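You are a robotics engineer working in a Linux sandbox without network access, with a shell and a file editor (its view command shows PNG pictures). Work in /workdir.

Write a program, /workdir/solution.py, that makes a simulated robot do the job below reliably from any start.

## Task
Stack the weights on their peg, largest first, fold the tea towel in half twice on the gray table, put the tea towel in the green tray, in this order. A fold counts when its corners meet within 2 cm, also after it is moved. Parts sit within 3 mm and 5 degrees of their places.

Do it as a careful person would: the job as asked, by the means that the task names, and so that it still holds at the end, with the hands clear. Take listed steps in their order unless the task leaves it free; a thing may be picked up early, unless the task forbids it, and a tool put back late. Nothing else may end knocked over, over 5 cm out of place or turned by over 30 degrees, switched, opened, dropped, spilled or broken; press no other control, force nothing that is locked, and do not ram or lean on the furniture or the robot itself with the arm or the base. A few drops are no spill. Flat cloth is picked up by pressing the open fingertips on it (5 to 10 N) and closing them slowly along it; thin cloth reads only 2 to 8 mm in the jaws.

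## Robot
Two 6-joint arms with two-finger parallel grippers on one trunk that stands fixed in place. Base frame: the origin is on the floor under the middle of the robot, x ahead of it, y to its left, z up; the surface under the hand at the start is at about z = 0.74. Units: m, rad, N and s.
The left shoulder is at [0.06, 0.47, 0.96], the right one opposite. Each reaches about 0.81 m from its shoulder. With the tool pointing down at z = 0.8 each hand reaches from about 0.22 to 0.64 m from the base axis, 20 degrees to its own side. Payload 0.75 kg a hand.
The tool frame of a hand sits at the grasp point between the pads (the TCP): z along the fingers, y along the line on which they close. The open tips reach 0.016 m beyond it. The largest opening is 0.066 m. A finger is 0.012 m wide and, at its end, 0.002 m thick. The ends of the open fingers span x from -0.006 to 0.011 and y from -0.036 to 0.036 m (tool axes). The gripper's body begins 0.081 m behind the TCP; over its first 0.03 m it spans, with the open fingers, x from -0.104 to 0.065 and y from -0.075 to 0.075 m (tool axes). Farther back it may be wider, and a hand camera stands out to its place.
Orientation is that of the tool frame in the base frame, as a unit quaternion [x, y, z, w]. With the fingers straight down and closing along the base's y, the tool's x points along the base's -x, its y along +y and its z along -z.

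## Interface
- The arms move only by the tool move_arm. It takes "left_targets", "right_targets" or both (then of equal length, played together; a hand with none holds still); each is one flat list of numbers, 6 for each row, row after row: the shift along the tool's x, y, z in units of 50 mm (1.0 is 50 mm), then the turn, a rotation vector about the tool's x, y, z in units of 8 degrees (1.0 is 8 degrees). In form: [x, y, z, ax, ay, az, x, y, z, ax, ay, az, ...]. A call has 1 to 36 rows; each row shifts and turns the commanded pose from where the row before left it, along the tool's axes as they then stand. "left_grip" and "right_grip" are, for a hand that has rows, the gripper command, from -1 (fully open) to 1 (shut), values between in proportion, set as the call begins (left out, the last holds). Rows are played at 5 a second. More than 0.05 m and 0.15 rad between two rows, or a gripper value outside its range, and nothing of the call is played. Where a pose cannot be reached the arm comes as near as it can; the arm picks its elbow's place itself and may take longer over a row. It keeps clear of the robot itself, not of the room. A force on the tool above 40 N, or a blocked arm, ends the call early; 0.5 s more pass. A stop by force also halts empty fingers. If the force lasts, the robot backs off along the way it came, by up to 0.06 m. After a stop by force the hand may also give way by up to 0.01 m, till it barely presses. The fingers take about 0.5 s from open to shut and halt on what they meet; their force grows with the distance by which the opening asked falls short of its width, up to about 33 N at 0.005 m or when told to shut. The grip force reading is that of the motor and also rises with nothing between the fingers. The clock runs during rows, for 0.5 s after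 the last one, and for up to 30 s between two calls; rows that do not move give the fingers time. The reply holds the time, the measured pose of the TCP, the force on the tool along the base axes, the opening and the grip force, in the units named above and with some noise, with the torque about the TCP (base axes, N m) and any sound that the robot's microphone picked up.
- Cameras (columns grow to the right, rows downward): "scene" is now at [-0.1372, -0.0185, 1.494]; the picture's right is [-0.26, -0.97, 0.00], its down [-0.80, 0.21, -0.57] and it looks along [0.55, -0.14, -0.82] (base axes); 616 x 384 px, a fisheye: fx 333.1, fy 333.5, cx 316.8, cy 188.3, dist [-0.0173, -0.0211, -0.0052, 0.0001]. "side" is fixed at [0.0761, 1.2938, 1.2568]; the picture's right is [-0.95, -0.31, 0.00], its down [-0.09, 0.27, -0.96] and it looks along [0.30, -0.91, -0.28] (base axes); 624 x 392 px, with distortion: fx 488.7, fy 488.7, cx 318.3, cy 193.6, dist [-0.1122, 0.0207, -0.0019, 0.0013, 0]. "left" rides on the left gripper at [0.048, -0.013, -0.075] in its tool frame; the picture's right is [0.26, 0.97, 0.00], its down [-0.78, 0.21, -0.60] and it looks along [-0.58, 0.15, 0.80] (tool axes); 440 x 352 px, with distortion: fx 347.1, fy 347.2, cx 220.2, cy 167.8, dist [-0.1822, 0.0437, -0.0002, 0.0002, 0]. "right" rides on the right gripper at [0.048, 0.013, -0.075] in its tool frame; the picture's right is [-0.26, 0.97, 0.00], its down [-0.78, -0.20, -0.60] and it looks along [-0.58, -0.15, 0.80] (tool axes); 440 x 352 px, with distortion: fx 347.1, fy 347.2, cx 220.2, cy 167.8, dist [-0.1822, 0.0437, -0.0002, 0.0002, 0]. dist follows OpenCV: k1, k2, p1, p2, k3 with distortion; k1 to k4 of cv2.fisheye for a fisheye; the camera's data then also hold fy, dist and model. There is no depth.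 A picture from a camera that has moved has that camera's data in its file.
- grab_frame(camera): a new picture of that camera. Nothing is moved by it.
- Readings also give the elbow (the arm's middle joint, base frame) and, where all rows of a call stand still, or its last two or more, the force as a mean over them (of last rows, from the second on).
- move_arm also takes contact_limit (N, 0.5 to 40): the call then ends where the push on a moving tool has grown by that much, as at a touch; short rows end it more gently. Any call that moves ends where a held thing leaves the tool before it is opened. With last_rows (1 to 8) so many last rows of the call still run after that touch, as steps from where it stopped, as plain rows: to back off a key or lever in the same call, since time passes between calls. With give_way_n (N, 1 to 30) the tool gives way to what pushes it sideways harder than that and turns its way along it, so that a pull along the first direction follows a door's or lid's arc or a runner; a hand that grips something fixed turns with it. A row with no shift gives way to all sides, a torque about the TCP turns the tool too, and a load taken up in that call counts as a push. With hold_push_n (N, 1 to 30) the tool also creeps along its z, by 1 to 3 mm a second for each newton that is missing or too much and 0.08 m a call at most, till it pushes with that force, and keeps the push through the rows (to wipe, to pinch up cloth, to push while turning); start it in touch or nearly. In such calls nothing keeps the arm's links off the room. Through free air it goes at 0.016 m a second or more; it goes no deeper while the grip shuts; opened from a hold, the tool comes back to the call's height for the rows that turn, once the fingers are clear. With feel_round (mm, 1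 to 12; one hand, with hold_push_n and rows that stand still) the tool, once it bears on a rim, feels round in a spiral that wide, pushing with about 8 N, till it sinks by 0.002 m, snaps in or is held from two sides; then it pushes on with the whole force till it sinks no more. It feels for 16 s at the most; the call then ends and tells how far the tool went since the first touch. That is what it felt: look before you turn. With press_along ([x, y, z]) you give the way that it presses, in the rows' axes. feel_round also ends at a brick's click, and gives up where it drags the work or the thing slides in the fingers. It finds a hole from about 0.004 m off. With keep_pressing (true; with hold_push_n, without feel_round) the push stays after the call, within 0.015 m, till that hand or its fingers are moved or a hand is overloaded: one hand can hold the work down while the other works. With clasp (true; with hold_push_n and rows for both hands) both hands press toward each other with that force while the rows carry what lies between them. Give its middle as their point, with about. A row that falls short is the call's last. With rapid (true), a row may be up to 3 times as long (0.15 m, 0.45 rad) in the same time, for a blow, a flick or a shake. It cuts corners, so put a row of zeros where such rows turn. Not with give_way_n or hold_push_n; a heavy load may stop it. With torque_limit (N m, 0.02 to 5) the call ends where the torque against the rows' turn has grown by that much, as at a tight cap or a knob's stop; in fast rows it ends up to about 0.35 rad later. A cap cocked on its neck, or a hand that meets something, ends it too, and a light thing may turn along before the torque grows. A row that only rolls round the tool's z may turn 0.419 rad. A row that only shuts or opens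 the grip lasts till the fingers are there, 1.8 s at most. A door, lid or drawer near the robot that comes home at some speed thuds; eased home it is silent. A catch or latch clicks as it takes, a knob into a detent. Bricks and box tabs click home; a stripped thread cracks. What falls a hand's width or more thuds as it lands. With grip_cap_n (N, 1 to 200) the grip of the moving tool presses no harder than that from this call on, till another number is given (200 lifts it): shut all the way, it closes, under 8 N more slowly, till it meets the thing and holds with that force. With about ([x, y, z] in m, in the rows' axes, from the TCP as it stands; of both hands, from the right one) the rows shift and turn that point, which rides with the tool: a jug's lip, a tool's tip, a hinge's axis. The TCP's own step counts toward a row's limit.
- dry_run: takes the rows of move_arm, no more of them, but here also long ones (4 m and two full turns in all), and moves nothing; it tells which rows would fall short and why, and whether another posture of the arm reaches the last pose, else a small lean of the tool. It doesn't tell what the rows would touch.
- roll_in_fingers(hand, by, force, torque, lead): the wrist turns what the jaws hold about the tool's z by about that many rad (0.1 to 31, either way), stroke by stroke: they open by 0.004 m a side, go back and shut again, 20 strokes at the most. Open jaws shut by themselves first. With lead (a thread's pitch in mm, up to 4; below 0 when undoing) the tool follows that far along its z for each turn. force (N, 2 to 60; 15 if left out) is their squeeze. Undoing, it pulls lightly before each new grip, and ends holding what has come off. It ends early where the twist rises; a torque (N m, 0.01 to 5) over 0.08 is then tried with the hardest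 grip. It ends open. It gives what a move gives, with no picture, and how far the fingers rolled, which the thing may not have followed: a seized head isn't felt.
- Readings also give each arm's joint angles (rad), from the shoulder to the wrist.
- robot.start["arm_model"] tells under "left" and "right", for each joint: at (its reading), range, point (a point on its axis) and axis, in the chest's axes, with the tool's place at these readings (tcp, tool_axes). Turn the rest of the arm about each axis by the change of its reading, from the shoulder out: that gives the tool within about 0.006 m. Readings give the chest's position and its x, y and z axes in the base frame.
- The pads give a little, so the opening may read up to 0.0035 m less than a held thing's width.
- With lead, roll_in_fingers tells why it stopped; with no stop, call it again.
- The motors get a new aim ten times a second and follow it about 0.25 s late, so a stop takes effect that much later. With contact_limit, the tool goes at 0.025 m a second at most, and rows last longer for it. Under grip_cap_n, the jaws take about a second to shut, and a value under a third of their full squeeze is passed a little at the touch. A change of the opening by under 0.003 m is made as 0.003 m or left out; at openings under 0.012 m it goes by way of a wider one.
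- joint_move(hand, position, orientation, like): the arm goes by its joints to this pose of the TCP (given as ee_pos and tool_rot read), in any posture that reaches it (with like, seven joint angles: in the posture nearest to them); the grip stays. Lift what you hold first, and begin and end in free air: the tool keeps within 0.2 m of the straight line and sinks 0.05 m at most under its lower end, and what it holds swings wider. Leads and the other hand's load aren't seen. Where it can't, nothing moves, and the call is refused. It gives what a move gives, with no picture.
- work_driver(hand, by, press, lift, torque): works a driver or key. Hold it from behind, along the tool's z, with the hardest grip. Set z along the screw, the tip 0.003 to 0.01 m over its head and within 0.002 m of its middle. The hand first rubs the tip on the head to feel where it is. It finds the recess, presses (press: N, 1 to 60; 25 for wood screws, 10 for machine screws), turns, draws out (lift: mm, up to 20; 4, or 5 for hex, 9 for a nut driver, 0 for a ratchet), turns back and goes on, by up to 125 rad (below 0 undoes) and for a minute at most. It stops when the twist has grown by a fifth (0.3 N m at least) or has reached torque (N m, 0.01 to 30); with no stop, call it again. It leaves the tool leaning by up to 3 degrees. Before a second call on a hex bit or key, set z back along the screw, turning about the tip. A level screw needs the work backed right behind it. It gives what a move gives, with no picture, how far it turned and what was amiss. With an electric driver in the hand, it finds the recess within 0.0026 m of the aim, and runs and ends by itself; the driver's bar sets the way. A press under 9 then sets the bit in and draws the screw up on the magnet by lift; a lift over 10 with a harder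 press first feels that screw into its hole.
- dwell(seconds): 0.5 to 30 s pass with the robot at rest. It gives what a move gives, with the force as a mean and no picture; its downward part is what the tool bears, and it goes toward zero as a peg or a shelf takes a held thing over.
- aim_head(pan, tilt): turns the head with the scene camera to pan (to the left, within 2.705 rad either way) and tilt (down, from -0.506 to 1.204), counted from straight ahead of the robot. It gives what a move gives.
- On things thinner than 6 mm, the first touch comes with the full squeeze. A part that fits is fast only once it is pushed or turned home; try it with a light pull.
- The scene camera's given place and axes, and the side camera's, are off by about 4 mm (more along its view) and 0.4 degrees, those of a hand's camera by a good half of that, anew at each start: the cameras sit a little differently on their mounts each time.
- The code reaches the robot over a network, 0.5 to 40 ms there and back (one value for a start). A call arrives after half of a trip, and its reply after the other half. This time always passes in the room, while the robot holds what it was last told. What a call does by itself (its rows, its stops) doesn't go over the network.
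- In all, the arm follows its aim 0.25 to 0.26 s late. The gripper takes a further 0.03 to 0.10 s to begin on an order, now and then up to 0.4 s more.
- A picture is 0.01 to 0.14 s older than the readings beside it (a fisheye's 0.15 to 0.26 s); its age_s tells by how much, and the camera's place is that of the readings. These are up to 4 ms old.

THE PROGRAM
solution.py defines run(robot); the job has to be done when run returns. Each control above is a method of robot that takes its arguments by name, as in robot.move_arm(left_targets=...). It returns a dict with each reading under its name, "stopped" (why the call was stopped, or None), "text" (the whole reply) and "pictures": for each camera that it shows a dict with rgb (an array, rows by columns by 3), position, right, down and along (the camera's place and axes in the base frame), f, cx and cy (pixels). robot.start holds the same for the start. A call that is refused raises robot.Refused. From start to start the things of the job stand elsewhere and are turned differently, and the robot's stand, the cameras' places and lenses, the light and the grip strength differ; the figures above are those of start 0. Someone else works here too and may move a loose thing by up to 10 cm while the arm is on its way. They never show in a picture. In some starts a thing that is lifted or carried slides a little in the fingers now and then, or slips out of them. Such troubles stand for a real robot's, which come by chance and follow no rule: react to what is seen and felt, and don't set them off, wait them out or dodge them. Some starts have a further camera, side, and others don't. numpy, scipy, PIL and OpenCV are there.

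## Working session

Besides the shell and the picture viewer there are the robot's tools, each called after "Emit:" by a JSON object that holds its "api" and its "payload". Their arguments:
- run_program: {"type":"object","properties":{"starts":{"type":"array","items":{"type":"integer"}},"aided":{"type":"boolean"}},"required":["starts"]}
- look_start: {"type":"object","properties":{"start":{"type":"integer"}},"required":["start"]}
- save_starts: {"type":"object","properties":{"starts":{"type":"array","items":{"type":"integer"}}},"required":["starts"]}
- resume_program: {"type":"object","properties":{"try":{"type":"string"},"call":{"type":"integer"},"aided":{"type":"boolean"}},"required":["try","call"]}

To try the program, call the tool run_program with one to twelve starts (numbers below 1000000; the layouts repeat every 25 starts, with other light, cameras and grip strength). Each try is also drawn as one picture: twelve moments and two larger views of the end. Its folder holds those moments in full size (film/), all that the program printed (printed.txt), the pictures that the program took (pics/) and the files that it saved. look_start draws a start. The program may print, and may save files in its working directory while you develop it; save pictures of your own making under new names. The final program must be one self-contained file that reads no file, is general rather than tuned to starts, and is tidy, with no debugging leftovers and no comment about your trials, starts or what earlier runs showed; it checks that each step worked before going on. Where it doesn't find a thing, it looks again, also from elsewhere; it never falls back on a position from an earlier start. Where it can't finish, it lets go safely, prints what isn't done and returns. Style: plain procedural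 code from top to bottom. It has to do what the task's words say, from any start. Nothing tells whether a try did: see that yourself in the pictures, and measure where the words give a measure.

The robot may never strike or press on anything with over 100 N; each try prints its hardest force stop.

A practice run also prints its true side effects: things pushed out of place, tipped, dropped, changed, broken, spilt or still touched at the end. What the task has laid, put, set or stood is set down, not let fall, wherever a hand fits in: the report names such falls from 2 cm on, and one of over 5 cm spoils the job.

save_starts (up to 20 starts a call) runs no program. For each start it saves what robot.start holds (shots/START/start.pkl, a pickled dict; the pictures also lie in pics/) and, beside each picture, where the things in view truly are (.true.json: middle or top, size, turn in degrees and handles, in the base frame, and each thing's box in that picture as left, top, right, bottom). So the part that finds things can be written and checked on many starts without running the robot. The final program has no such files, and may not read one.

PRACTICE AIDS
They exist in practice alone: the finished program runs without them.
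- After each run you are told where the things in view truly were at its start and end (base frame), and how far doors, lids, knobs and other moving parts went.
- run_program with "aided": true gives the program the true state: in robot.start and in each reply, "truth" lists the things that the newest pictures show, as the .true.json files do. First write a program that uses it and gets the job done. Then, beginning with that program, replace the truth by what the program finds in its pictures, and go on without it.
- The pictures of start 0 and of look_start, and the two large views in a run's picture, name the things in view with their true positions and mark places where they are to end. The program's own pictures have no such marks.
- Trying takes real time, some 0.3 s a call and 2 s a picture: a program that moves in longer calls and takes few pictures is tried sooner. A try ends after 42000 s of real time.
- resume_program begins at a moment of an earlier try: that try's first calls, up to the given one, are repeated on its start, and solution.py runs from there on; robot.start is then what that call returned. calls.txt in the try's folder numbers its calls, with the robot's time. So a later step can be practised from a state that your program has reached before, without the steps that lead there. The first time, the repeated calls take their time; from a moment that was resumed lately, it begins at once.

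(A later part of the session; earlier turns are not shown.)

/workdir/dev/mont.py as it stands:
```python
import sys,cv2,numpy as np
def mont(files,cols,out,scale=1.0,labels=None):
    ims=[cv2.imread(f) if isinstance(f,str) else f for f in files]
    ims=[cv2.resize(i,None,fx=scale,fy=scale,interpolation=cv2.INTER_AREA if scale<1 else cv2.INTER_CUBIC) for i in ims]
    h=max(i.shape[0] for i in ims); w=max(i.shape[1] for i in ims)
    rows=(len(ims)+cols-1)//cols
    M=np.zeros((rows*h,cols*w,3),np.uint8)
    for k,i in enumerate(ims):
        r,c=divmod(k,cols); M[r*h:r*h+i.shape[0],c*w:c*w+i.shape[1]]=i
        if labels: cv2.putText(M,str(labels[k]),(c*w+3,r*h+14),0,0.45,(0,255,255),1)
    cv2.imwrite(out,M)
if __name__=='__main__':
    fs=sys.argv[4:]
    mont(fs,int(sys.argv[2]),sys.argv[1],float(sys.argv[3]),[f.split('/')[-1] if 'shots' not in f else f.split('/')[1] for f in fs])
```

View /workdir/view/m3.png

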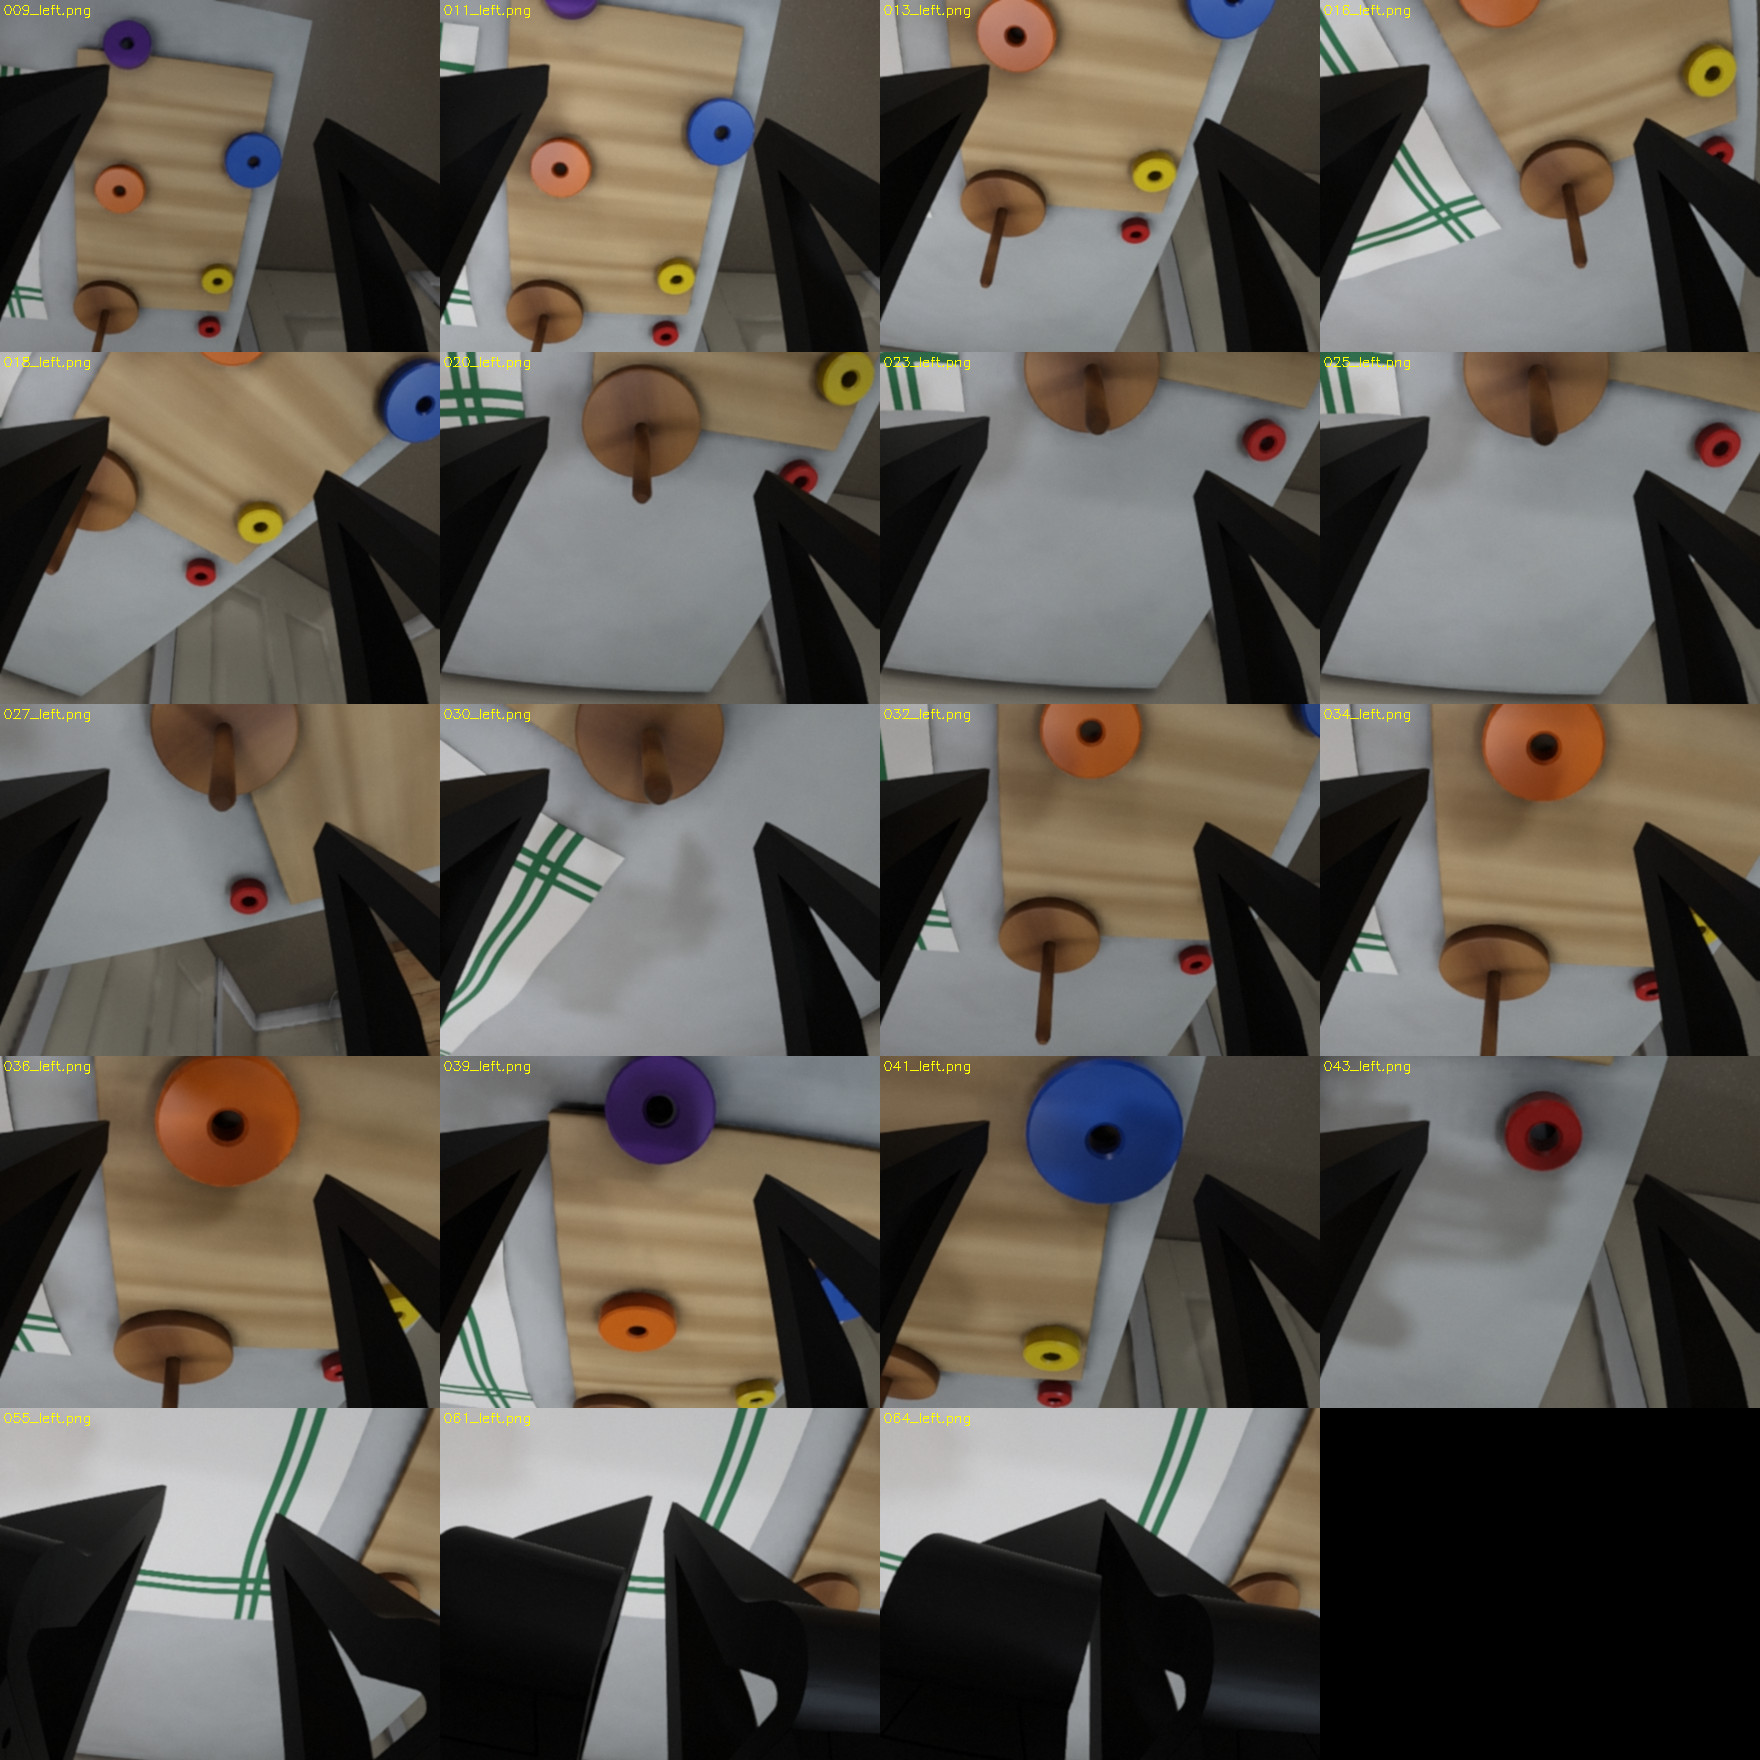

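```bash
cd /workdir
cat > dev/geo.py <<'E'
import numpy as np, cv2, pickle
from scipy.spatial.transform import Rotation as Rot
def camR(p): return np.array([p['right'],p['down'],p['along']]).T
def proj_c(p,Pc):
    Pc=np.asarray(Pc,float); x=Pc[...,0]/Pc[...,2]; y=Pc[...,1]/Pc[...,2]; d=p['dist']
    if p['model']=='fisheye':
        r=np.hypot(x,y)+1e-12; t=np.arctan(r); t2=t*t
        s=t*(1+t2*(d[0]+t2*(d[1]+t2*(d[2]+t2*d[3]))))/r; u,v=x*s,y*s
    else:
        r2=x*x+y*y; s=1+r2*(d[0]+r2*(d[1]+r2*d[4]))
        u=x*s+2*d[2]*x*y+d[3]*(r2+2*x*x); v=y*s+d[2]*(r2+2*y*y)+2*d[3]*x*y
    return np.stack([u*p['f']+p['cx'],v*p['fy']+p['cy']],-1)
def proj(p,P): return proj_c(p,(np.asarray(P)-p['position'])@camR(p))
def circle(c,r,n=(0,0,1),k=48):
    n=np.array(n,float); a=np.cross(n,[0,1,0.01]); a/=np.linalg.norm(a); b=np.cross(n,a)
    t=np.arange(k)*2*np.pi/k
    return np.array(c)+r*(np.cos(t)[:,None]*a+np.sin(t)[:,None]*b)
E
cat > /tmp/a.py <<'E'
import sys; sys.path.insert(0,'dev')
from geo import *; from mont import mont
L=pickle.load(open('runs/003_start0/log.pkl','rb'))
T={t['name']:t for t in L[0][2]['truth']}
ims=[]
last=None
for n,kw,r in L:
    if 'left_ee_pos' in r: last=r
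    if n=='grab_frame' and 'left' in r['pictures']:
        p=r['pictures']['left']; im=cv2.cvtColor(p['rgb'],cv2.COLOR_RGB2BGR)
        Rt=Rot.from_quat(last['left_tool_rot']).as_matrix()
        print(Rt.T@(p['position']-last['left_ee_pos']),(Rt.T@camR(p)).T.round(4).ravel())
        for k,t in T.items():
            if 'pattern' in k:
                cv2.polylines(im,[(proj(p,circle(np.array(t['centre'])+[0,0,.007],t['size'][0]/2))*16).astype(np.int32)],True,(255,255,255),1,cv2.LINE_AA,4)
        c=np.array(T['peg stand']['centre'])
        cv2.polylines(im,[(proj(p,circle(c+[0,0,-.036],.04))*16).astype(np.int32)],True,(255,255,255),1,cv2.LINE_AA,4)
        cv2.polylines(im,[(proj(p,[c+[0,0,-.036],c+[0,0,.046]])*16).astype(np.int32)],True,(255,255,255),1,cv2.LINE_AA,4)
        w=last['left_width']/2
        for s in(-1,1):
            P=np.array([[-.006,s*w,.016],[.006,s*w,.016]])@Rt.T+last['left_ee_pos']
            cv2.polylines(im,[(proj(p,P)*16).astype(np.int32)],True,(0,255,0),1,cv2.LINE_AA,4)
        ims.append(im)
mont([ims[i] for i in (0,2,4,5,7,8,9,12,13,14,15,20)],4,'view/m4.png')
E
python3 /tmp/a.py | head -8
```

```text
[ 0.04831383 -0.01300013 -0.07550616] [ 0.2548  0.967  -0.0024 -0.7763  0.2032 -0.5968 -0.5766  0.1538  0.8024]
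[ 0.04795272 -0.01273357 -0.07551187] [ 2.551e-01  9.669e-01  5.000e-04 -7.747e-01  2.046e-01 -5.982e-01
 -5.786e-01  1.522e-01  8.013e-01]
[ 0.04787504 -0.01249782 -0.07524151] [ 2.559e-01  9.668e-01  2.000e-04 -7.748e-01  2.050e-01 -5.980e-01
 -5.782e-01  1.529e-01  8.014e-01]
[ 0.04812048 -0.0124298  -0.0756002 ] [ 2.555e-01  9.668e-01 -2.000e-04 -7.761e-01  2.050e-01 -5.963e-01
 -5.765e-01  1.525e-01  8.027e-01]
[ 0.0479659  -0.01254907 -0.07590259] [ 2.556e-01  9.668e-01 -7.000e-04 -7.749e-01  2.045e-01 -5.981e-01/tmp/a.py:15: RuntimeWarning: invalid value encountered in cast
  cv2.polylines(im,[(proj(p,circle(np.array(t['centre'])+[0,0,.007],t['size'][0]/2))*16).astype(np.int32)],True,(255,255,255),1,cv2.LINE_AA,4)
```

View /workdir/view/m4.png

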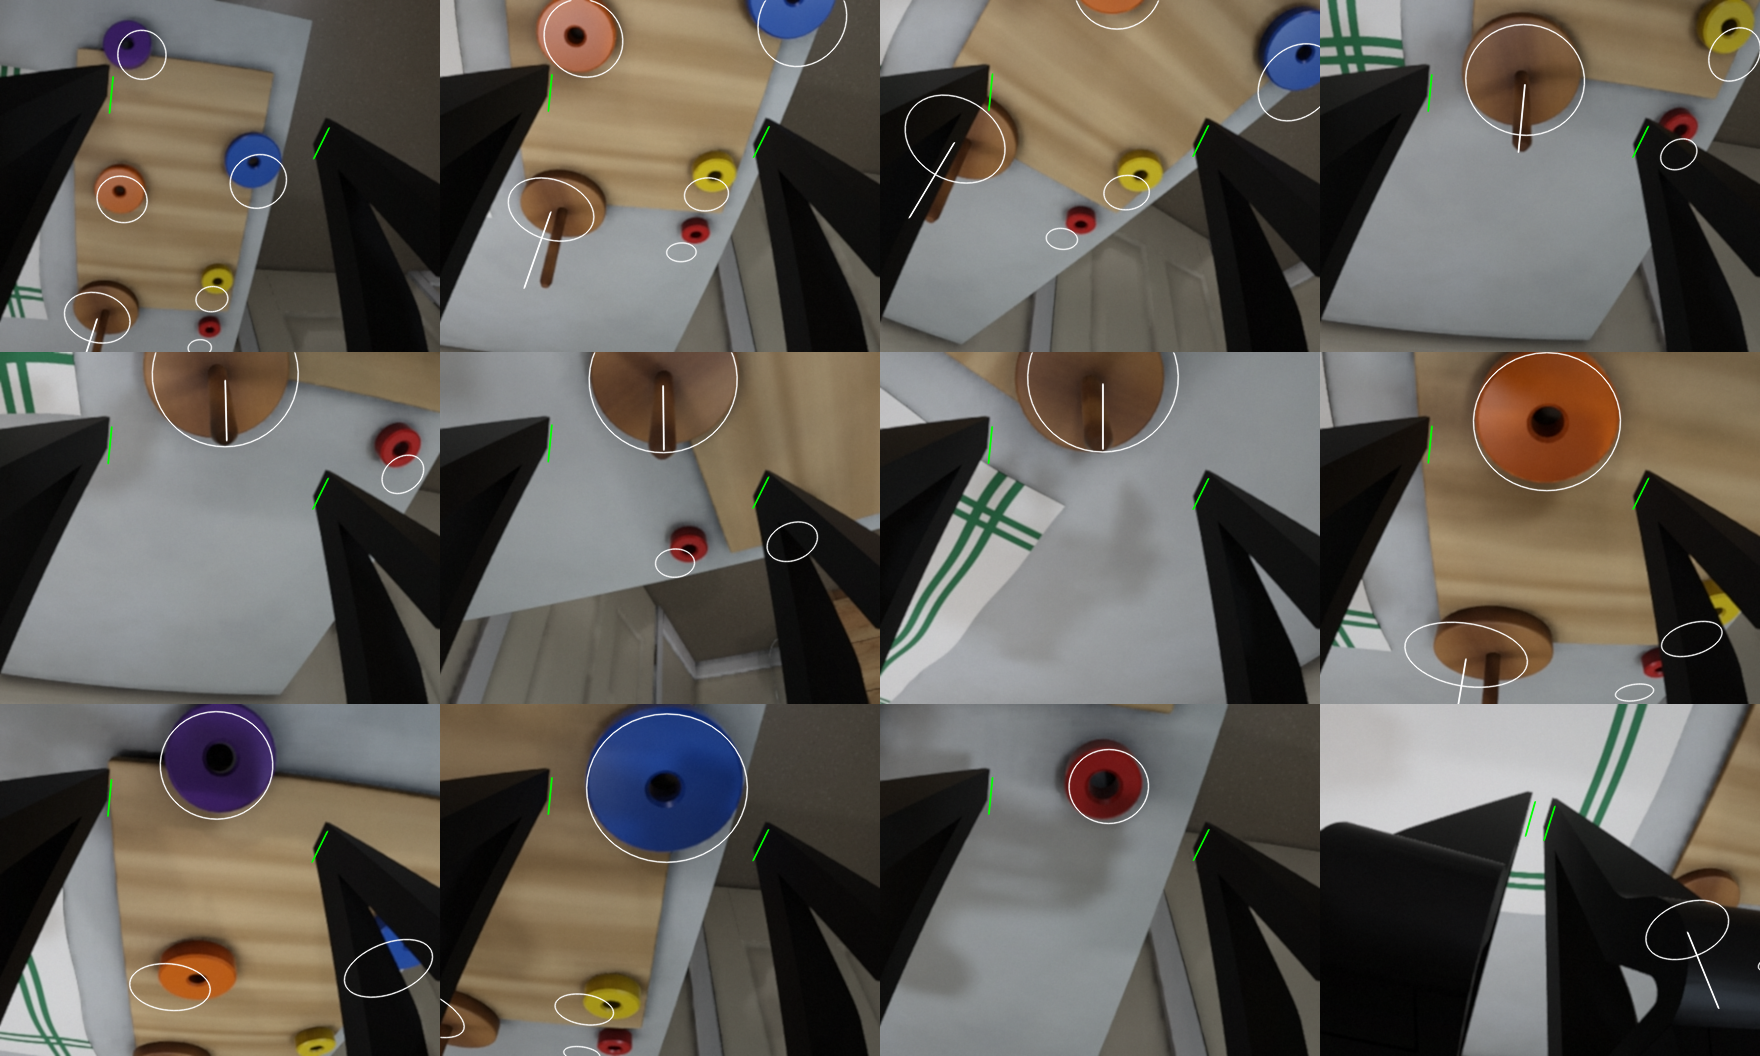

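```bash
cd /workdir; cat > /tmp/a.py <<'E'
import sys; sys.path.insert(0,'dev')
import cv2; from mont import mont
d='runs/003_start0/pics/'
c=lambda f,x,y,s=170:cv2.resize(cv2.imread(d+f)[y:y+s,x:x+s],(510,510),interpolation=cv2.INTER_CUBIC)
mont([c('036_left.png',140,0),c('041_left.png',140,0),c('043_left.png',160,20,120),c('039_left.png',140,210,120),c('032_left.png',90,182),c('020_left.png',120,0)],3,'view/m5.png')
E
python3 /tmp/a.py
```

```text
(no output)
```

View /workdir/view/m5.png

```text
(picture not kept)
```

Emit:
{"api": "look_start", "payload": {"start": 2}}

```text
time_s: 0.0
left_ee_pos: [0.445, 0.374, 1.0383]
left_tool_rot: [0.002, 1.0, 0.003, -0.005]
left_ft_force: [-0.2, -0.3, 0.1]
left_ft_torque: [-0.05, -0.03, 0.02]
left_width: 0.0659
left_grasp_force: 0.2
left_joint angles: [0.246, 0.136, 0.0, 1.471, -0.002, 1.546, 0.241]
left_elbow: [0.157, 0.4461, 1.2491]
right_ee_pos: [0.3505, -0.0516, 1.0269]
right_tool_rot: [-0.001, 1.0, -0.006, -0.003]
right_ft_force: [-0.1, 0.3, 0.9]
right_ft_torque: [0.0, 0.04, 0.01]
right_width: 0.0659
right_grasp_force: 0.0
right_joint angles: [0.965, 0.592, 0.0, 0.808, 0.0, 1.758, 0.962]
right_elbow: [0.1841, -0.292, 1.1761]
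chest position: [0.0, -0.0, 0.9601]
chest axes: [[1.0, 0.0, 0.0], [0.0, 1.0, 0.0], [0.0, 0.0, 1.0]]
head pan, tilt: [-0.218, 1.054]
pictures: runs/004_start2/pics/000_scene.png, runs/004_start2/pics/000_right.png, runs/004_start2/pics/000_left.png, runs/004_start2/pics/000_side.png
```

```bash
cd /workdir
cat > /tmp/a.py <<'E'
import sys; sys.path.insert(0,'dev')
from geo import *
np.set_printoptions(suppress=True,linewidth=200,precision=4)
for s in range(0,40,4):
    d=pickle.load(open(f'shots/{s}/start.pkl','rb'))
    for h in ('left',):
        p=d['pictures'][h]; Rt=Rot.from_quat(d[h+'_tool_rot']).as_matrix()
        print(s,Rt.T@(p['position']-d[h+'_ee_pos']),Rt.T@p['along'],p['f'],p['cx'],p['cy'],p['dist'],p['rgb'].shape)
    p=d['pictures']['scene']; print('      ',p['position'],p['f'],p['cx'],p['cy'],d['head pan, tilt'],d['pictures']['side']['position'],d['arm_model']['left']['point'][1])
E
python3 /tmp/a.py; python3 dev/mont.py view/m6.png 2 1.5 runs/003_start0/pics/005_scene.png runs/004_start2/pics/000_side.png
```

```text
0 [ 0.0479 -0.0127 -0.0759] [-0.5762  0.153   0.8028] 347.1 220.2 167.8 [-0.1822  0.0437 -0.0002  0.0002  0.    ] (352, 440, 3)
       [-0.1372 -0.0185  1.494 ] 333.1 316.8 188.3 [-0.258, 0.969] [0.0761 1.2938 1.2568] [0.06, 0.47, 0.0]
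4 [ 0.048  -0.0124 -0.0759] [-0.5759  0.1541  0.8029] 347.1 220.2 167.8 [-0.1822  0.0437 -0.0002  0.0002  0.    ] (352, 440, 3)
       [-0.1402 -0.0257  1.4932] 333.1 316.8 188.3 [-0.367, 0.979] [ 0.2647 -1.0549  1.4379] [0.06, 0.47, 0.0]
8 [ 0.0476 -0.0128 -0.0758] [-0.5756  0.1533  0.8033] 347.1 220.2 167.8 [-0.1822  0.0437 -0.0002  0.0002  0.    ] (352, 440, 3)
       [-0.1328 -0.0147  1.4981] 333.1 316.8 188.3 [-0.197, 0.913] [ 0.7135 -1.3953  1.2571] [0.06, 0.47, 0.0]
12 [ 0.0473 -0.0124 -0.0756] [-0.5785  0.1537  0.801 ] 347.1 220.2 167.8 [-0.1822  0.0437 -0.0002  0.0002  0.    ] (352, 440, 3)
       [-0.148  -0.0194  1.4837] 333.1 316.8 188.3 [-0.318, 1.122] [ 0.7437 -0.9806  1.3358] [0.06, 0.47, 0.0]
16 [ 0.0482 -0.0127 -0.0759] [-0.5754  0.1521  0.8036] 347.1 220.2 167.8 [-0.1822  0.0437 -0.0002  0.0002  0.    ] (352, 440, 3)
       [-0.1515  0.0095  1.479 ] 333.1 316.8 188.3 [0.171, 1.201] [ 0.8299 -1.0265  1.084 ] [0.06, 0.47, 0.0]
20 [ 0.0478 -0.0126 -0.0755] [-0.5738  0.1539  0.8043] 347.1 220.2 167.8 [-0.1822  0.0437 -0.0002  0.0002  0.    ] (352, 440, 3)
       [-0.1405 -0.0023  1.4876] 333.1 316.8 188.3 [-0.033, 1.059] [0.8306 0.8745 1.2584] [0.06, 0.47, 0.0]
24 [ 0.0479 -0.0129 -0.0757] [-0.5772  0.1532  0.8021] 347.1 220.2 167.8 [-0.1822  0.0437 -0.0002  0.0002  0.    ] (352, 440, 3)
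       [-0.1466  0.0029  1.4822] 333.1 316.8 188.3 [0.047, 1.145] [0.7303 0.8284 1.1454] [0.06, 0.47, 0.0]
28 [ 0.0475 -0.0131 -0.0759] [-0.575   0.153   0.8037] 347.1 220.2 167.8 [-0.1822  0.0437 -0.0002  0.0002  0.    ] (352, 440, 3)
       [-0.1507 -0.0018  1.4791] 333.1 316.8 188.3 [-0.031, 1.201] [ 0.9143 -0.9288  1.2899] [0.06, 0.47, 0.0]
32 [ 0.0477 -0.0126 -0.0756] [-0.5758  0.1526  0.8031] 347.1 220.2 167.8 [-0.1822  0.0437 -0.0002  0.0002  0.    ] (352, 440, 3)
       [-0.1356 -0.0122  1.4941] 333.1 316.8 188.3 [-0.168, 0.967] [ 0.2054 -0.9577  1.2571] [0.06, 0.47, 0.0]
36 [ 0.0473 -0.0126 -0.0756] [-0.576   0.1528  0.8029] 347.1 220.2 167.8 [-0.1822  0.0437 -0.0002  0.0002  0.    ] (352, 440, 3)
       [-0.1346 -0.0176  1.4967] 333.1 316.8 188.3 [-0.239, 0.932] [0.3878 0.9858 1.2812] [0.06, 0.47, 0.0]
```

View /workdir/view/m6.png

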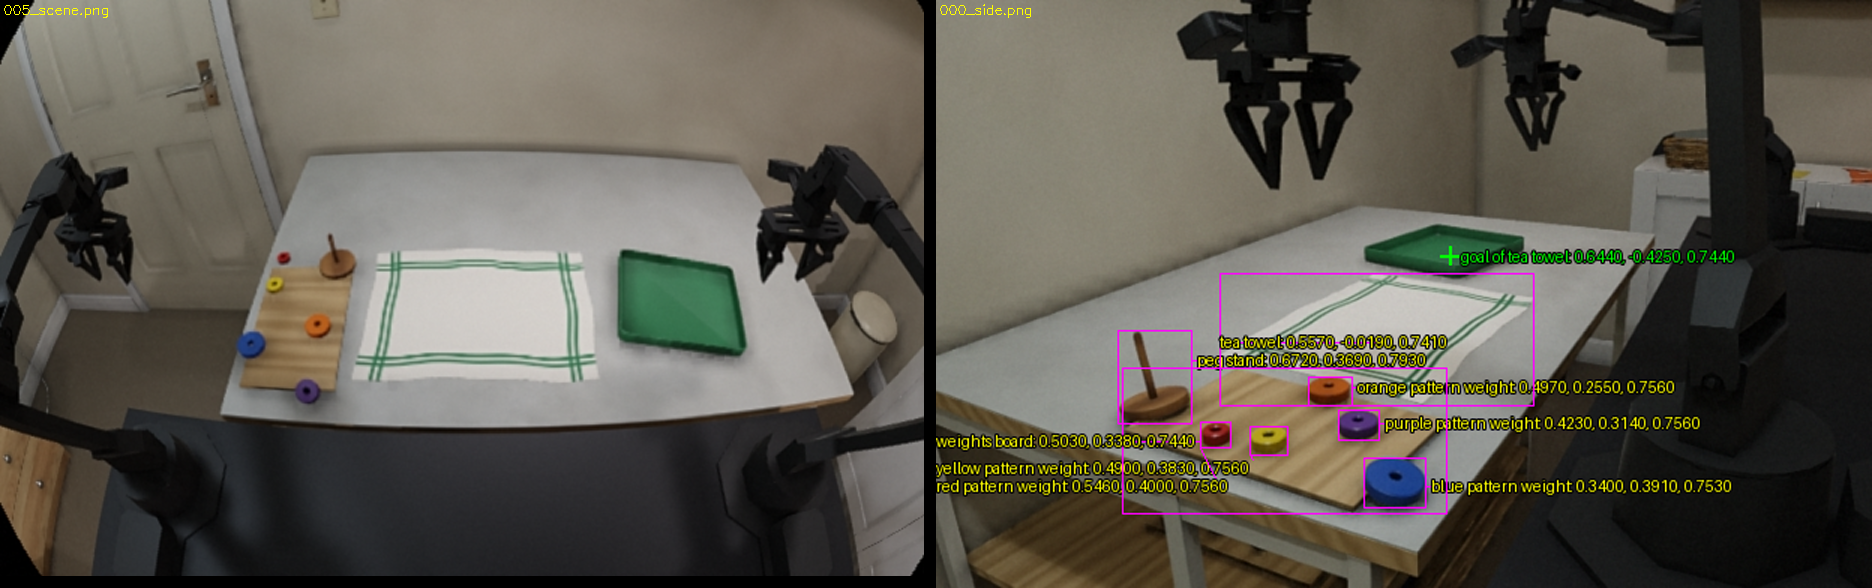

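```bash
cd /workdir; cat >> dev/geo.py <<'E'
J6=[0,1,3,4,5,6]
def fk(m,q,chest=np.array([0,0,.96])):
    R=np.eye(3); t=np.zeros(3); ax=[];pt=[]
    for k,j in enumerate(J6):
        a=np.array(m['axis'][j]);a/=np.linalg.norm(a); p=np.array(m['point'][j])+chest
        ax.append(R@a); pt.append(R@p+t)
        Rj=cv2.Rodrigues(a*(q[k]-m['at'][j]))[0]
        t=t+R@(p-Rj@p); R=R@Rj
    P=R@(np.array(m['tcp'])+chest)+t; Rt=R@Rot.from_matrix(np.array(m['tool_axes']).T).as_matrix()
    ax=np.array(ax);pt=np.array(pt)
    return P,Rt,np.vstack([np.cross(ax,P-pt).T,ax.T])
def ik(m,P,R,q):
    q=np.array(q,float)
    for i in range(20):
        p,r,J=fk(m,q); e=np.r_[P-p,Rot.from_matrix(R@r.T).as_rotvec()]
        q+=np.linalg.solve(J,e)
        if np.abs(e).max()<1e-6:break
    return q
DOWN=np.diag([-1.,1,-1])
def ori(yaw=0,pitch=0,roll=0): return Rot.from_euler('ZYX',[yaw,pitch,roll],degrees=True).as_matrix()@DOWN
np.set_printoptions(suppress=True,linewidth=200,precision=4)
E
cat > /tmp/a.py <<'E'
import sys; sys.path.insert(0,'dev')
from geo import *
L=pickle.load(open('runs/003_start0/log.pkl','rb'))
s=L[0][2]; m=s['arm_model']['left']
P=np.array(s['left_ee_pos']);R=Rot.from_quat(s['left_tool_rot']).as_matrix()
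print(R.T, m['tool_axes'])
qp=np.array(m['at'])[J6]
for n,kw,r in L:
    if n=='move_arm' and 'left_targets' in kw:
        for row in np.reshape(kw['left_targets'],(-1,6)):
            P=P+R@row[:3]*.05; R=R@Rot.from_rotvec(row[3:]*np.radians(8)).as_matrix()
        q=np.array(r['left_joint angles'])[J6]
        qc=ik(m,P,R,q); qm=ik(m,np.array(r['left_ee_pos']),Rot.from_quat(r['left_tool_rot']).as_matrix(),q)
        print(np.round((qm-qp)*1000).astype(int),'lag',np.round((qc-qm)*1000).astype(int),'fkerr',np.round((fk(m,q)[0]-r['left_ee_pos'])*1000,1), np.round(fk(m,q)[2].T@np.r_[r['left_ft_force'],r['left_ft_torque']],2))
        qp=qm
E
python3 /tmp/a.py | head -28
```

```text
[[-1.     -0.      0.008 ]
 [ 0.      1.      0.008 ]
 [-0.008   0.008  -0.9999]] [[-1.0, 0.0006, 0.0092], [0.0006, 1.0, 0.0081], [-0.0091, 0.0081, -0.9999]]
[-859 -391  562    7 -168 -860] lag [ -2 -18   8  -6  -5   0] fkerr [-0.3  0.3  0.2] [ 0.12 -0.06 -1.07  0.07 -0.51  0.03]
[709 263 -67 125 101 698] lag [  9  17 -12   4   6  11] fkerr [-0.5 -0.1 -0.1] [ 0.36  0.25  1.49  0.04  0.65 -0.02]
[ -38  198  -71  -10 -109  -52] lag [ -3  15 -12  -3  -3  -1] fkerr [ 0.4 -0.1  0.2] [0.25 0.43 1.42 0.12 0.77 0.03]
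[   9    6  114 -110 -461   30] lag [  5  12  10 -10 -10  11] fkerr [-0.3  0.3 -0.2] [-0.34 -0.63 -0.77 -0.12 -0.17  0.03]
[  47  182 -248   -8   76 -463] lag [ 4  9 -7 -2  0 -3] fkerr [-0.2 -0.1  0.1] [0.14 0.51 1.54 0.06 0.79 0.01]
[   1    3   -3    2    0 1038] lag [ 3  6 -3 -3  0  6] fkerr [0.2 0.2 0.2] [0.13 0.54 1.65 0.09 0.86 0.03]
[ -42  331 -557   -1  230 -560] lag [-2  7 -4 -3 -4 -4] fkerr [-0.1 -0.1 -0.5] [0.57 0.29 1.66 0.22 1.25 0.01]
[ -27  199 -329    1  134  -27] lag [ -1   0   6  -4 -11  -3] fkerr [-0.1  0.4 -0.1] [0.42 0.98 1.85 0.13 1.42 0.01]
[ -1  11  29   0 -51  -1] lag [ -1   0  22  -4 -16  -2] fkerr [-0.5 -0.1  0.5] [ 0.35 -1.   -0.82  0.1  -0.29  0.04]
[   0    1   11   -1  -10 1038] lag [-1 -2 12 -3 -7  7] fkerr [ 0.  -0.1  0.2] [-0.42  0.34  0.88 -0.11  0.67  0.01]
[   -1     5     0     2     2 -2084] lag [ 0 -6 11 -6 -8 -4] fkerr [-0.2 -0.5  0.1] [-0.11 -0.42 -0.35  0.01 -0.08  0.03]
[ 104 -517  948   -1 -413 1137] lag [  6 -28  14  -4  -6  16] fkerr [-0.2 -0.1 -0.2] [-0.27  0.61 -0.73 -0.16 -0.69 -0.01]
[   2   54   49   -1 -138    4] lag [ 4 12 12 -3 -9 12] fkerr [ 0.   0.1 -0.1] [-0.28 -0.33 -0.29 -0.13  0.    0.01]
[  1  55  14   1 -68  -1] lag [ 4 11 10 -4 -9 12] fkerr [-0.1  0.7 -0. ] [-0.28 -0.71 -0.67 -0.07 -0.1   0.03]
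[ 228 -314  466   -3 -129  234] lag [ 10 -19   9   0   0  12] fkerr [-0.   0.1 -0.1] [-0.22 -0.01 -1.07 -0.05 -0.57  0.03]
[-525  101  -94   10  -24 -537] lag [ -5  16 -11 -11   2  10] fkerr [ 0.4 -0.2  0. ] [-0.2   0.41  1.52 -0.11  0.67 -0.03]
[  -49   676 -1255    -1   589   -42] lag [ -2   5  -6 -11  -2   5] fkerr [ 0.2 -0.   0.5] [0.01 1.28 2.03 0.03 1.27 0.03]
[ 409 -502  599   -6  -84  411] lag [  6 -28  10  -5   2  11] fkerr [-0.2 -0.4  0.3] [ 0.13 -0.41 -1.58  0.08 -1.02 -0.03]
[ 245  277 -518   -3  224  245] lag [  6  14 -21  -1   8  12] fkerr [-0.3 -0.3  0.1] [ 0.13  0.41  1.74  0.07  1.35 -0.02]
[ 1  4 -8 -1  2  4] lag [  4  10 -14   0   7   8] fkerr [ 0.1 -0.1  0.4] [-0.44  0.25  1.37 -0.12  1.08 -0.04]
[0 0 0 0 0 8] lag [  4  10 -13   0   7   0] fkerr [0.4 0.3 0.5] [ 0.06  0.69  0.8   0.05  0.42 -0.02]
[0 0 0 0 0 0] lag [  4  10 -13   0   7   0] fkerr [0.4 0.3 0.5] [-0.44  0.05  0.58 -0.14  0.55 -0.02]
[0 0 0 0 0 0] lag [  4   9 -13   0   7   0] fkerr [-0.4 -0.4  0.6] [-0.1   0.28  0.45 -0.02  0.3   0.  ]
[0 0 0 0 0 0] lag [  4   9 -13   0   7   0] fkerr [-0.5 -0.3 -0.5] [-0.02  0.07  0.35  0.03  0.31  0.04]
[0 0 0 0 0 0] lag [  4   9 -13   0   7   0] fkerr [-0.5 -0.2 -0.4] [-0.15 -0.45  0.09 -0.03  0.35  0.01]
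```

```bash
cd /workdir
cat > dev/cfit.py <<'E'
from geo import *
from scipy.optimize import least_squares
def lab(p):
    L=cv2.cvtColor(cv2.GaussianBlur(p['rgb'].astype(np.float32)/255,(0,0),0.7),cv2.COLOR_RGB2Lab)
    dark=((L[...,0]<22)&(np.hypot(L[...,1],L[...,2])<7)).astype(np.uint8)
    dark=cv2.morphologyEx(dark,cv2.MORPH_OPEN,np.ones((3,3)))
    n,l,st,_=cv2.connectedComponentsWithStats(dark)
    m=np.isin(l,[i for i in range(1,n) if st[i,4]>3000])
    return L*np.float32([0.7,1,1]),cv2.dilate(m.astype(np.uint8),np.ones((9,9)))>0
def arcs(c,n,eye,r,z,a0,a1,k):
    u=eye-c; u=u-n*(u@n); u/=np.linalg.norm(u); v=np.cross(n,u)
    t=np.radians(np.linspace(a0,a1,k))[:,None]
    return c+n*z+r*(np.cos(t)*u+np.sin(t)*v), -np.sin(t)*u+np.cos(t)*v
def sides(c,n,eye,r,z0,z1,k):
    u=eye-c; u=u-n*(u@n); d=np.linalg.norm(u); u/=d; v=np.cross(n,u)
    co=min(r/d,.99); si=np.sqrt(1-co*co); z=np.linspace(z0,z1,k)[:,None]
    P=np.vstack([c+n*z+r*(co*u+s*si*v) for s in(-1,1)])
    return P,np.tile(n,(2*k,1))
def search(L,mask,px,nr,W):
    s=np.arange(-W-1,W+1.01,0.5)
    g=(px[:,None]+nr[:,None]*s[None,:,None]).astype(np.float32)
    tg=(nr[:,::-1]*[1,-1]).astype(np.float32)[:,None]
    pr=sum(cv2.remap(L,(g+tg*k)[...,0],(g+tg*k)[...,1],cv2.INTER_LINEAR,borderMode=cv2.BORDER_REPLICATE) for k in(-1,0,1))/3
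    d=np.linalg.norm(pr[:,2:]-pr[:,:-2],axis=2); s=s[1:-1]
    pk=(d[:,1:-1]>=d[:,2:])&(d[:,1:-1]>d[:,:-2])
    sc=np.where(pk,np.sqrt(d[:,1:-1])*np.exp(-0.5*(s[1:-1]/W)**2),0)
    i=sc.argmax(1)+1; k=np.arange(len(px))
    a,b,c=d[k,i-1],d[k,i],d[k,i+1]
    off=s[i]+0.25*(a-c)/np.minimum(a-2*b+c,-1e-6)
    q=px+nr*off[:,None]
    h,w=mask.shape
    ok=(sc.max(1)>0)&(b>1.0)&(q[:,0]>2)&(q[:,0]<w-3)&(q[:,1]>2)&(q[:,1]<h-3)
    ok[ok]&=~mask[q[ok,1].astype(int),q[ok,0].astype(int)]
    return q,ok
E
cat > dev/truepose.py <<'E'
from cfit import *
def outline(T,eye):
    out=[];Z=np.array([0,0,1.])
    for k,t in T.items():
        if 'pattern' in k and t['tilt']==0:
            c=np.array(t['centre']); r=t['size'][0]/2
            out+=[arcs(c,Z,eye,r-.0001,.006,80,280,24),arcs(c,Z,eye,.0055,.0055,0,330,12)]
        if k=='peg stand' and t['tilt']==0:
            c=np.array(t['centre'])-.046*Z
            out+=[arcs(c,Z,eye,.04,.010,80,280,30),sides(c,Z,eye,.0045,.03,.085,10)]
        if k in('weights board','gray table'):
            c=np.array(t['top']) if 'top' in t else np.r_[t['centre'][:2],.749]
            a=np.radians(t['yaw']); u=np.array([np.cos(a),np.sin(a),0]); v=np.cross(Z,u); s=np.linspace(-.95,.95,40 if 'top' in t else 14)[:,None]
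            for e,f,le,lf in((u,v,t['size'][0],t['size'][1]),(v,u,t['size'][1],t['size'][0])):
                for sg in(-1,1):
                    if (eye-c)@e*sg<le/2: out.append((c+sg*e*le/2+s*f*lf/2,np.tile(f,(len(s),1))))
    return np.vstack([o[0] for o in out]),np.vstack([o[1] for o in out])
def truepose(p,T,P0,R0,x0):
    L,mask=lab(p); Rc=camR(p)
    def pr(x,X):
        D=Rot.from_rotvec(R0@x[3:]).as_matrix()
        return proj_c(p,(X-(P0+x[:3]+D@(p['position']-P0)))@(D@Rc))
    X,Tn=outline(T,p['position']); Xc=(X-p['position'])@Rc
    k=(Xc[:,2]>0.02)&(np.hypot(Xc[:,0],Xc[:,1])<1.0*Xc[:,2]); X,Tn=X[k],Tn[k]
    x=x0.copy()
    for W in(14,10,7,4,2.5,2):
        px=pr(x,X); tg=pr(x,X+Tn*1e-4)-px; tg/=np.linalg.norm(tg,axis=1)[:,None]; nr=tg[:,::-1]*[1,-1]
        q,ok=search(L,mask,px,nr,W)
        f=lambda x:np.r_[((pr(x,X[ok])-q[ok])*nr[ok]).sum(1),(x-x0)/[.01,.01,.01,.1,.1,.1]*.3]
        so=least_squares(f,x,loss='cauchy',f_scale=W/4,x_scale=.01); x=so.x
    im=cv2.cvtColor(p['rgb'],cv2.COLOR_RGB2BGR)
    for a,o in zip(pr(x,X),ok): cv2.circle(im,tuple((a*16).astype(int)),12,(0,255,0) if o else(0,0,255),-1,cv2.LINE_AA,4)
    sd=np.sqrt(np.diag(np.linalg.inv(so.jac.T@so.jac)))
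    return x,sd,np.median(np.abs(so.fun)),ok.sum(),im
E
cat > /tmp/a.py <<'E'
import sys; sys.path.insert(0,'dev')
from truepose import *; from mont import mont
L=pickle.load(open('runs/003_start0/log.pkl','rb'))
T={t['name']:t for t in L[0][2]['truth']}
ims=[]
for n,kw,r in L:
    if 'left_ee_pos' in r: last=r
    if 'left' in r['pictures'] and len(ims)<17:
        x,sd,e,k,im=truepose(r['pictures']['left'],T,np.array(last['left_ee_pos']),Rot.from_quat(last['left_tool_rot']).as_matrix(),np.array([0,0,0.002,0,0,.11]))
        print(last['left_ee_pos'],(x[:3]*1000).round(1),np.degrees(x[3:]).round(1),'sd',(sd[:3]*1000).round(1),np.degrees(sd[3:]).round(1),round(e,2),k); ims.append(im)
mont(ims[1:13],4,'view/m4.png')
E
python3 /tmp/a.py
```

```text
[0.3801, 0.2793, 1.0917] [-19.3  -8.9   0.7] [-2.8 -3.2  3.6] sd [1.5 1.5 2.8] [0.3 0.2 0.1] 0.13 84
[0.2989, 0.344, 1.0014] [-12.7  21.8  23. ] [ 5.8 -1.   6.2] sd [2.2 4.4 2.6] [0.7 0.4 0.4] 0.58 62
[0.3456, 0.3399, 0.9524] [-11.  -19.5 -11.7] [-4.7 -5.2  4. ] sd [1.7 2.1 1.9] [0.5 0.4 0.3] 0.42 78
[0.402, 0.3392, 0.907] [0.7 0.  1.7] [-3.  -2.   5.6] sd [0.3 0.7 0.5] [0.2 0.1 0.1] 0.28 195
[0.449, 0.3018, 0.9019] [ -1.   -8.  -15.4] [-6.8 -2.3  7.1] sd [0.6 1.  1.3] [0.3 0.3 0.1] 0.4 65
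[0.4495, 0.3008, 0.9016] [-0.1 -1.4  1. ] [-1.6 -3.3  5.4] sd [0.7 0.8 1.2] [0.3 0.3 0.2] 0.25 152
[0.5481, 0.282, 0.9023] [ 1.2 -1.8  0.9] [-3.4 -1.6  4.2] sd [0.4 0.5 0.6] [0.2 0.1 0.2] 0.19 115
[0.5907, 0.2818, 0.8916] [-0.3 -1.2  2.1] [-3.3 -1.5  4.4] sd [0.3 0.4 0.8] [0.2 0.1 0.2] 0.2 109
[0.5934, 0.2811, 0.8765] [-0.  -1.5  2. ] [-3.3 -1.5  4.5] sd [0.4 0.3 0.7] [0.2 0.1 0.2] 0.21 106
[0.5929, 0.2816, 0.8724] [-2.1 -3.3  1.3] [-0.1 -3.7  4.5] sd [0.4 0.7 1. ] [0.2 0.3 0.2] 0.34 96
[0.5921, 0.2818, 0.8697] [ 5.7 -6.1  1.2] [-2.5  4.6  3. ] sd [1.7 1.5 1. ] [0.4 1.  0.7] 0.16 52
[0.4298, 0.2942, 0.862] [ 1.4 -1.3  2.2] [-2.9 -2.   5.6] sd [0.3 0.3 0.7] [0.2 0.2 0.1] 0.2 132
[0.4324, 0.2923, 0.8276] [ 0.2 -1.7  1.6] [-2.5 -1.9  6. ] sd [0.3 0.3 0.7] [0.2 0.2 0.1] 0.26 109
[0.4321, 0.292, 0.8017] [ 0.  -2.2  1.4] [-2.4 -1.7  6.3] sd [0.2 0.2 0.5] [0.2 0.1 0.1] 0.27 96
[0.2876, 0.2884, 0.8163] [-2.2 -0.7  4. ] [-1. -2.  7.] sd [1.1 0.7 1.3] [0.2 0.3 0.2] 0.27 78
[0.3777, 0.4212, 0.803] [ 0.4 -0.8  2.6] [-2.7 -1.1  6.8] sd [0.3 0.3 0.5] [0.2 0.1 0.1] 0.32 132
[0.6173, 0.4127, 0.8011] [ 0.2 15.1 -6.8] [16.4 -2.9  4.9] sd [3.1 1.7 1.3] [2.  4.7 1.1] 0.27 40
```

```bash
cd /workdir; cat > /tmp/a.py <<'E'
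import sys; sys.path.insert(0,'dev')
from truepose import *; from mont import mont
L=pickle.load(open('runs/003_start0/log.pkl','rb'))
T={t['name']:t for t in L[0][2]['truth']}; m=L[0][2]['arm_model']['left']
S=[]
for n,kw,r in L:
    if 'left_ee_pos' in r: last=r
    if 'left' in r['pictures'] and len(S)<18: S.append((r['pictures']['left'],last))
dq=None
for it in range(3):
    A=[];B=[];W=[];ims=[]
    for p,last in S:
        R=Rot.from_quat(last['left_tool_rot']).as_matrix(); J=fk(m,np.array(last['left_joint angles'])[J6])[2]; J[3:]=R.T@J[3:]
        J=np.c_[J,np.r_[R,np.zeros((3,3))]]
        x,sd,e,k,im=truepose(p,T,np.array(last['left_ee_pos']),R,np.array([0,0,0.002,-.04,-.03,.1]) if dq is None else J@dq)
        A.append(J);B.append(x);W.append(1/sd);ims.append(im)
    A=np.array(A);B=np.array(B);W=np.array(W)
    dq=least_squares(lambda d:np.r_[((A@d-B)*W).ravel(),d[6:]/.002],np.zeros(9),loss='soft_l1').x
print(np.degrees(dq[:6]),dq[6:]*1000)
for (p,last),a,b,w in zip(S,A,B,W):
    x=b-a@dq; sd=1/w
    print(last['left_ee_pos'],(x[:3]*1000).round(1),np.degrees(x[3:]).round(1),'sd',(sd[:3]*1000).round(1),np.degrees(sd[3:]).round(1))
E
python3 /tmp/a.py
```

```text
[ 1.4632  0.1217 -0.1538 -3.7707 -0.5145 -2.3017] [ 1.8166 -0.3718 -1.9238]
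[0.3801, 0.2793, 1.0917] [ 3.3 -2.   3.5] [0.1 0.5 0.1] sd [0.9 2.  1.4] [0.3 0.2 0.2]
[0.2989, 0.344, 1.0014] [-0.2 -0.9  0.5] [-0.  -0.3  0. ] sd [0.7 1.5 1.1] [0.2 0.2 0.2]
[0.3456, 0.3399, 0.9524] [-0.3 -1.1  0.2] [-0.1 -0.2  0. ] sd [0.5 1.  0.7] [0.2 0.2 0.1]
[0.402, 0.3392, 0.907] [-0.5 -0.7 -0. ] [-0.1 -0.4 -0. ] sd [0.3 0.7 0.5] [0.2 0.1 0.1]
[0.449, 0.3018, 0.9019] [ 0.1 -1.3 -0.6] [-0.3 -0.5 -0.1] sd [0.7 0.7 1.1] [0.3 0.2 0.1]
[0.4495, 0.3008, 0.9016] [-1.5 -0.2 -0.7] [ 0.  -0.2  0.1] sd [0.7 0.8 1.2] [0.3 0.3 0.2]
[0.5481, 0.282, 0.9023] [ 1.  -0.2 -0.7] [-0.1  0.2 -0.3] sd [0.4 0.5 0.6] [0.2 0.1 0.2]
[0.5907, 0.2818, 0.8916] [-0.1  1.1  0.7] [0.1 0.3 0.4] sd [0.3 0.4 0.8] [0.2 0.1 0.2]
[0.5934, 0.2811, 0.8765] [0.2 0.8 0.5] [0.  0.3 0.3] sd [0.4 0.3 0.7] [0.2 0.1 0.2]
[0.5929, 0.2816, 0.8724] [-3.2  0.5 -0.1] [0.1 0.1 0.3] sd [0.4 0.7 1. ] [0.2 0.3 0.2]
[0.5921, 0.2818, 0.8697] [ 5.  -5.1 -0.1] [ 0.7  2.4 -1.3] sd [1.7 1.5 1. ] [0.4 1.  0.7]
[0.4298, 0.2942, 0.862] [ 0.6 -0.7  0.5] [-0.2 -0.1 -0.1] sd [0.3 0.3 0.7] [0.2 0.2 0.1]
[0.4324, 0.2923, 0.8276] [-0. -0. -0.] [-0.1 -0.2 -0.1] sd [0.3 0.3 0.7] [0.2 0.2 0.1]
[0.4321, 0.292, 0.8017] [-0.   0.  -0.2] [-0.2 -0.1  0. ] sd [0.2 0.2 0.5] [0.2 0.1 0.1]
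[0.2876, 0.2884, 0.8163] [-4.6 -1.2 -1.7] [ 0.  -1.4 -0.1] sd [1.2 0.7 1.2] [0.2 0.3 0.2]
[0.3777, 0.4212, 0.803] [-0.3 -0.1  0.9] [-0.4 -0.3  0.1] sd [0.3 0.3 0.5] [0.2 0.1 0.1]
[0.6173, 0.4127, 0.8011] [ 0.5 17.9 -8. ] [20.5 -1.3 -0.2] sd [3.1 1.6 1.2] [1.9 4.7 1.1]
[0.4505, 0.1027, 0.9013] [11.3 -8.6 -5.2] [-1.4  0.3 -3.1] sd [25.6 45.8 34.6] [2.4 2.6 6.1]
```

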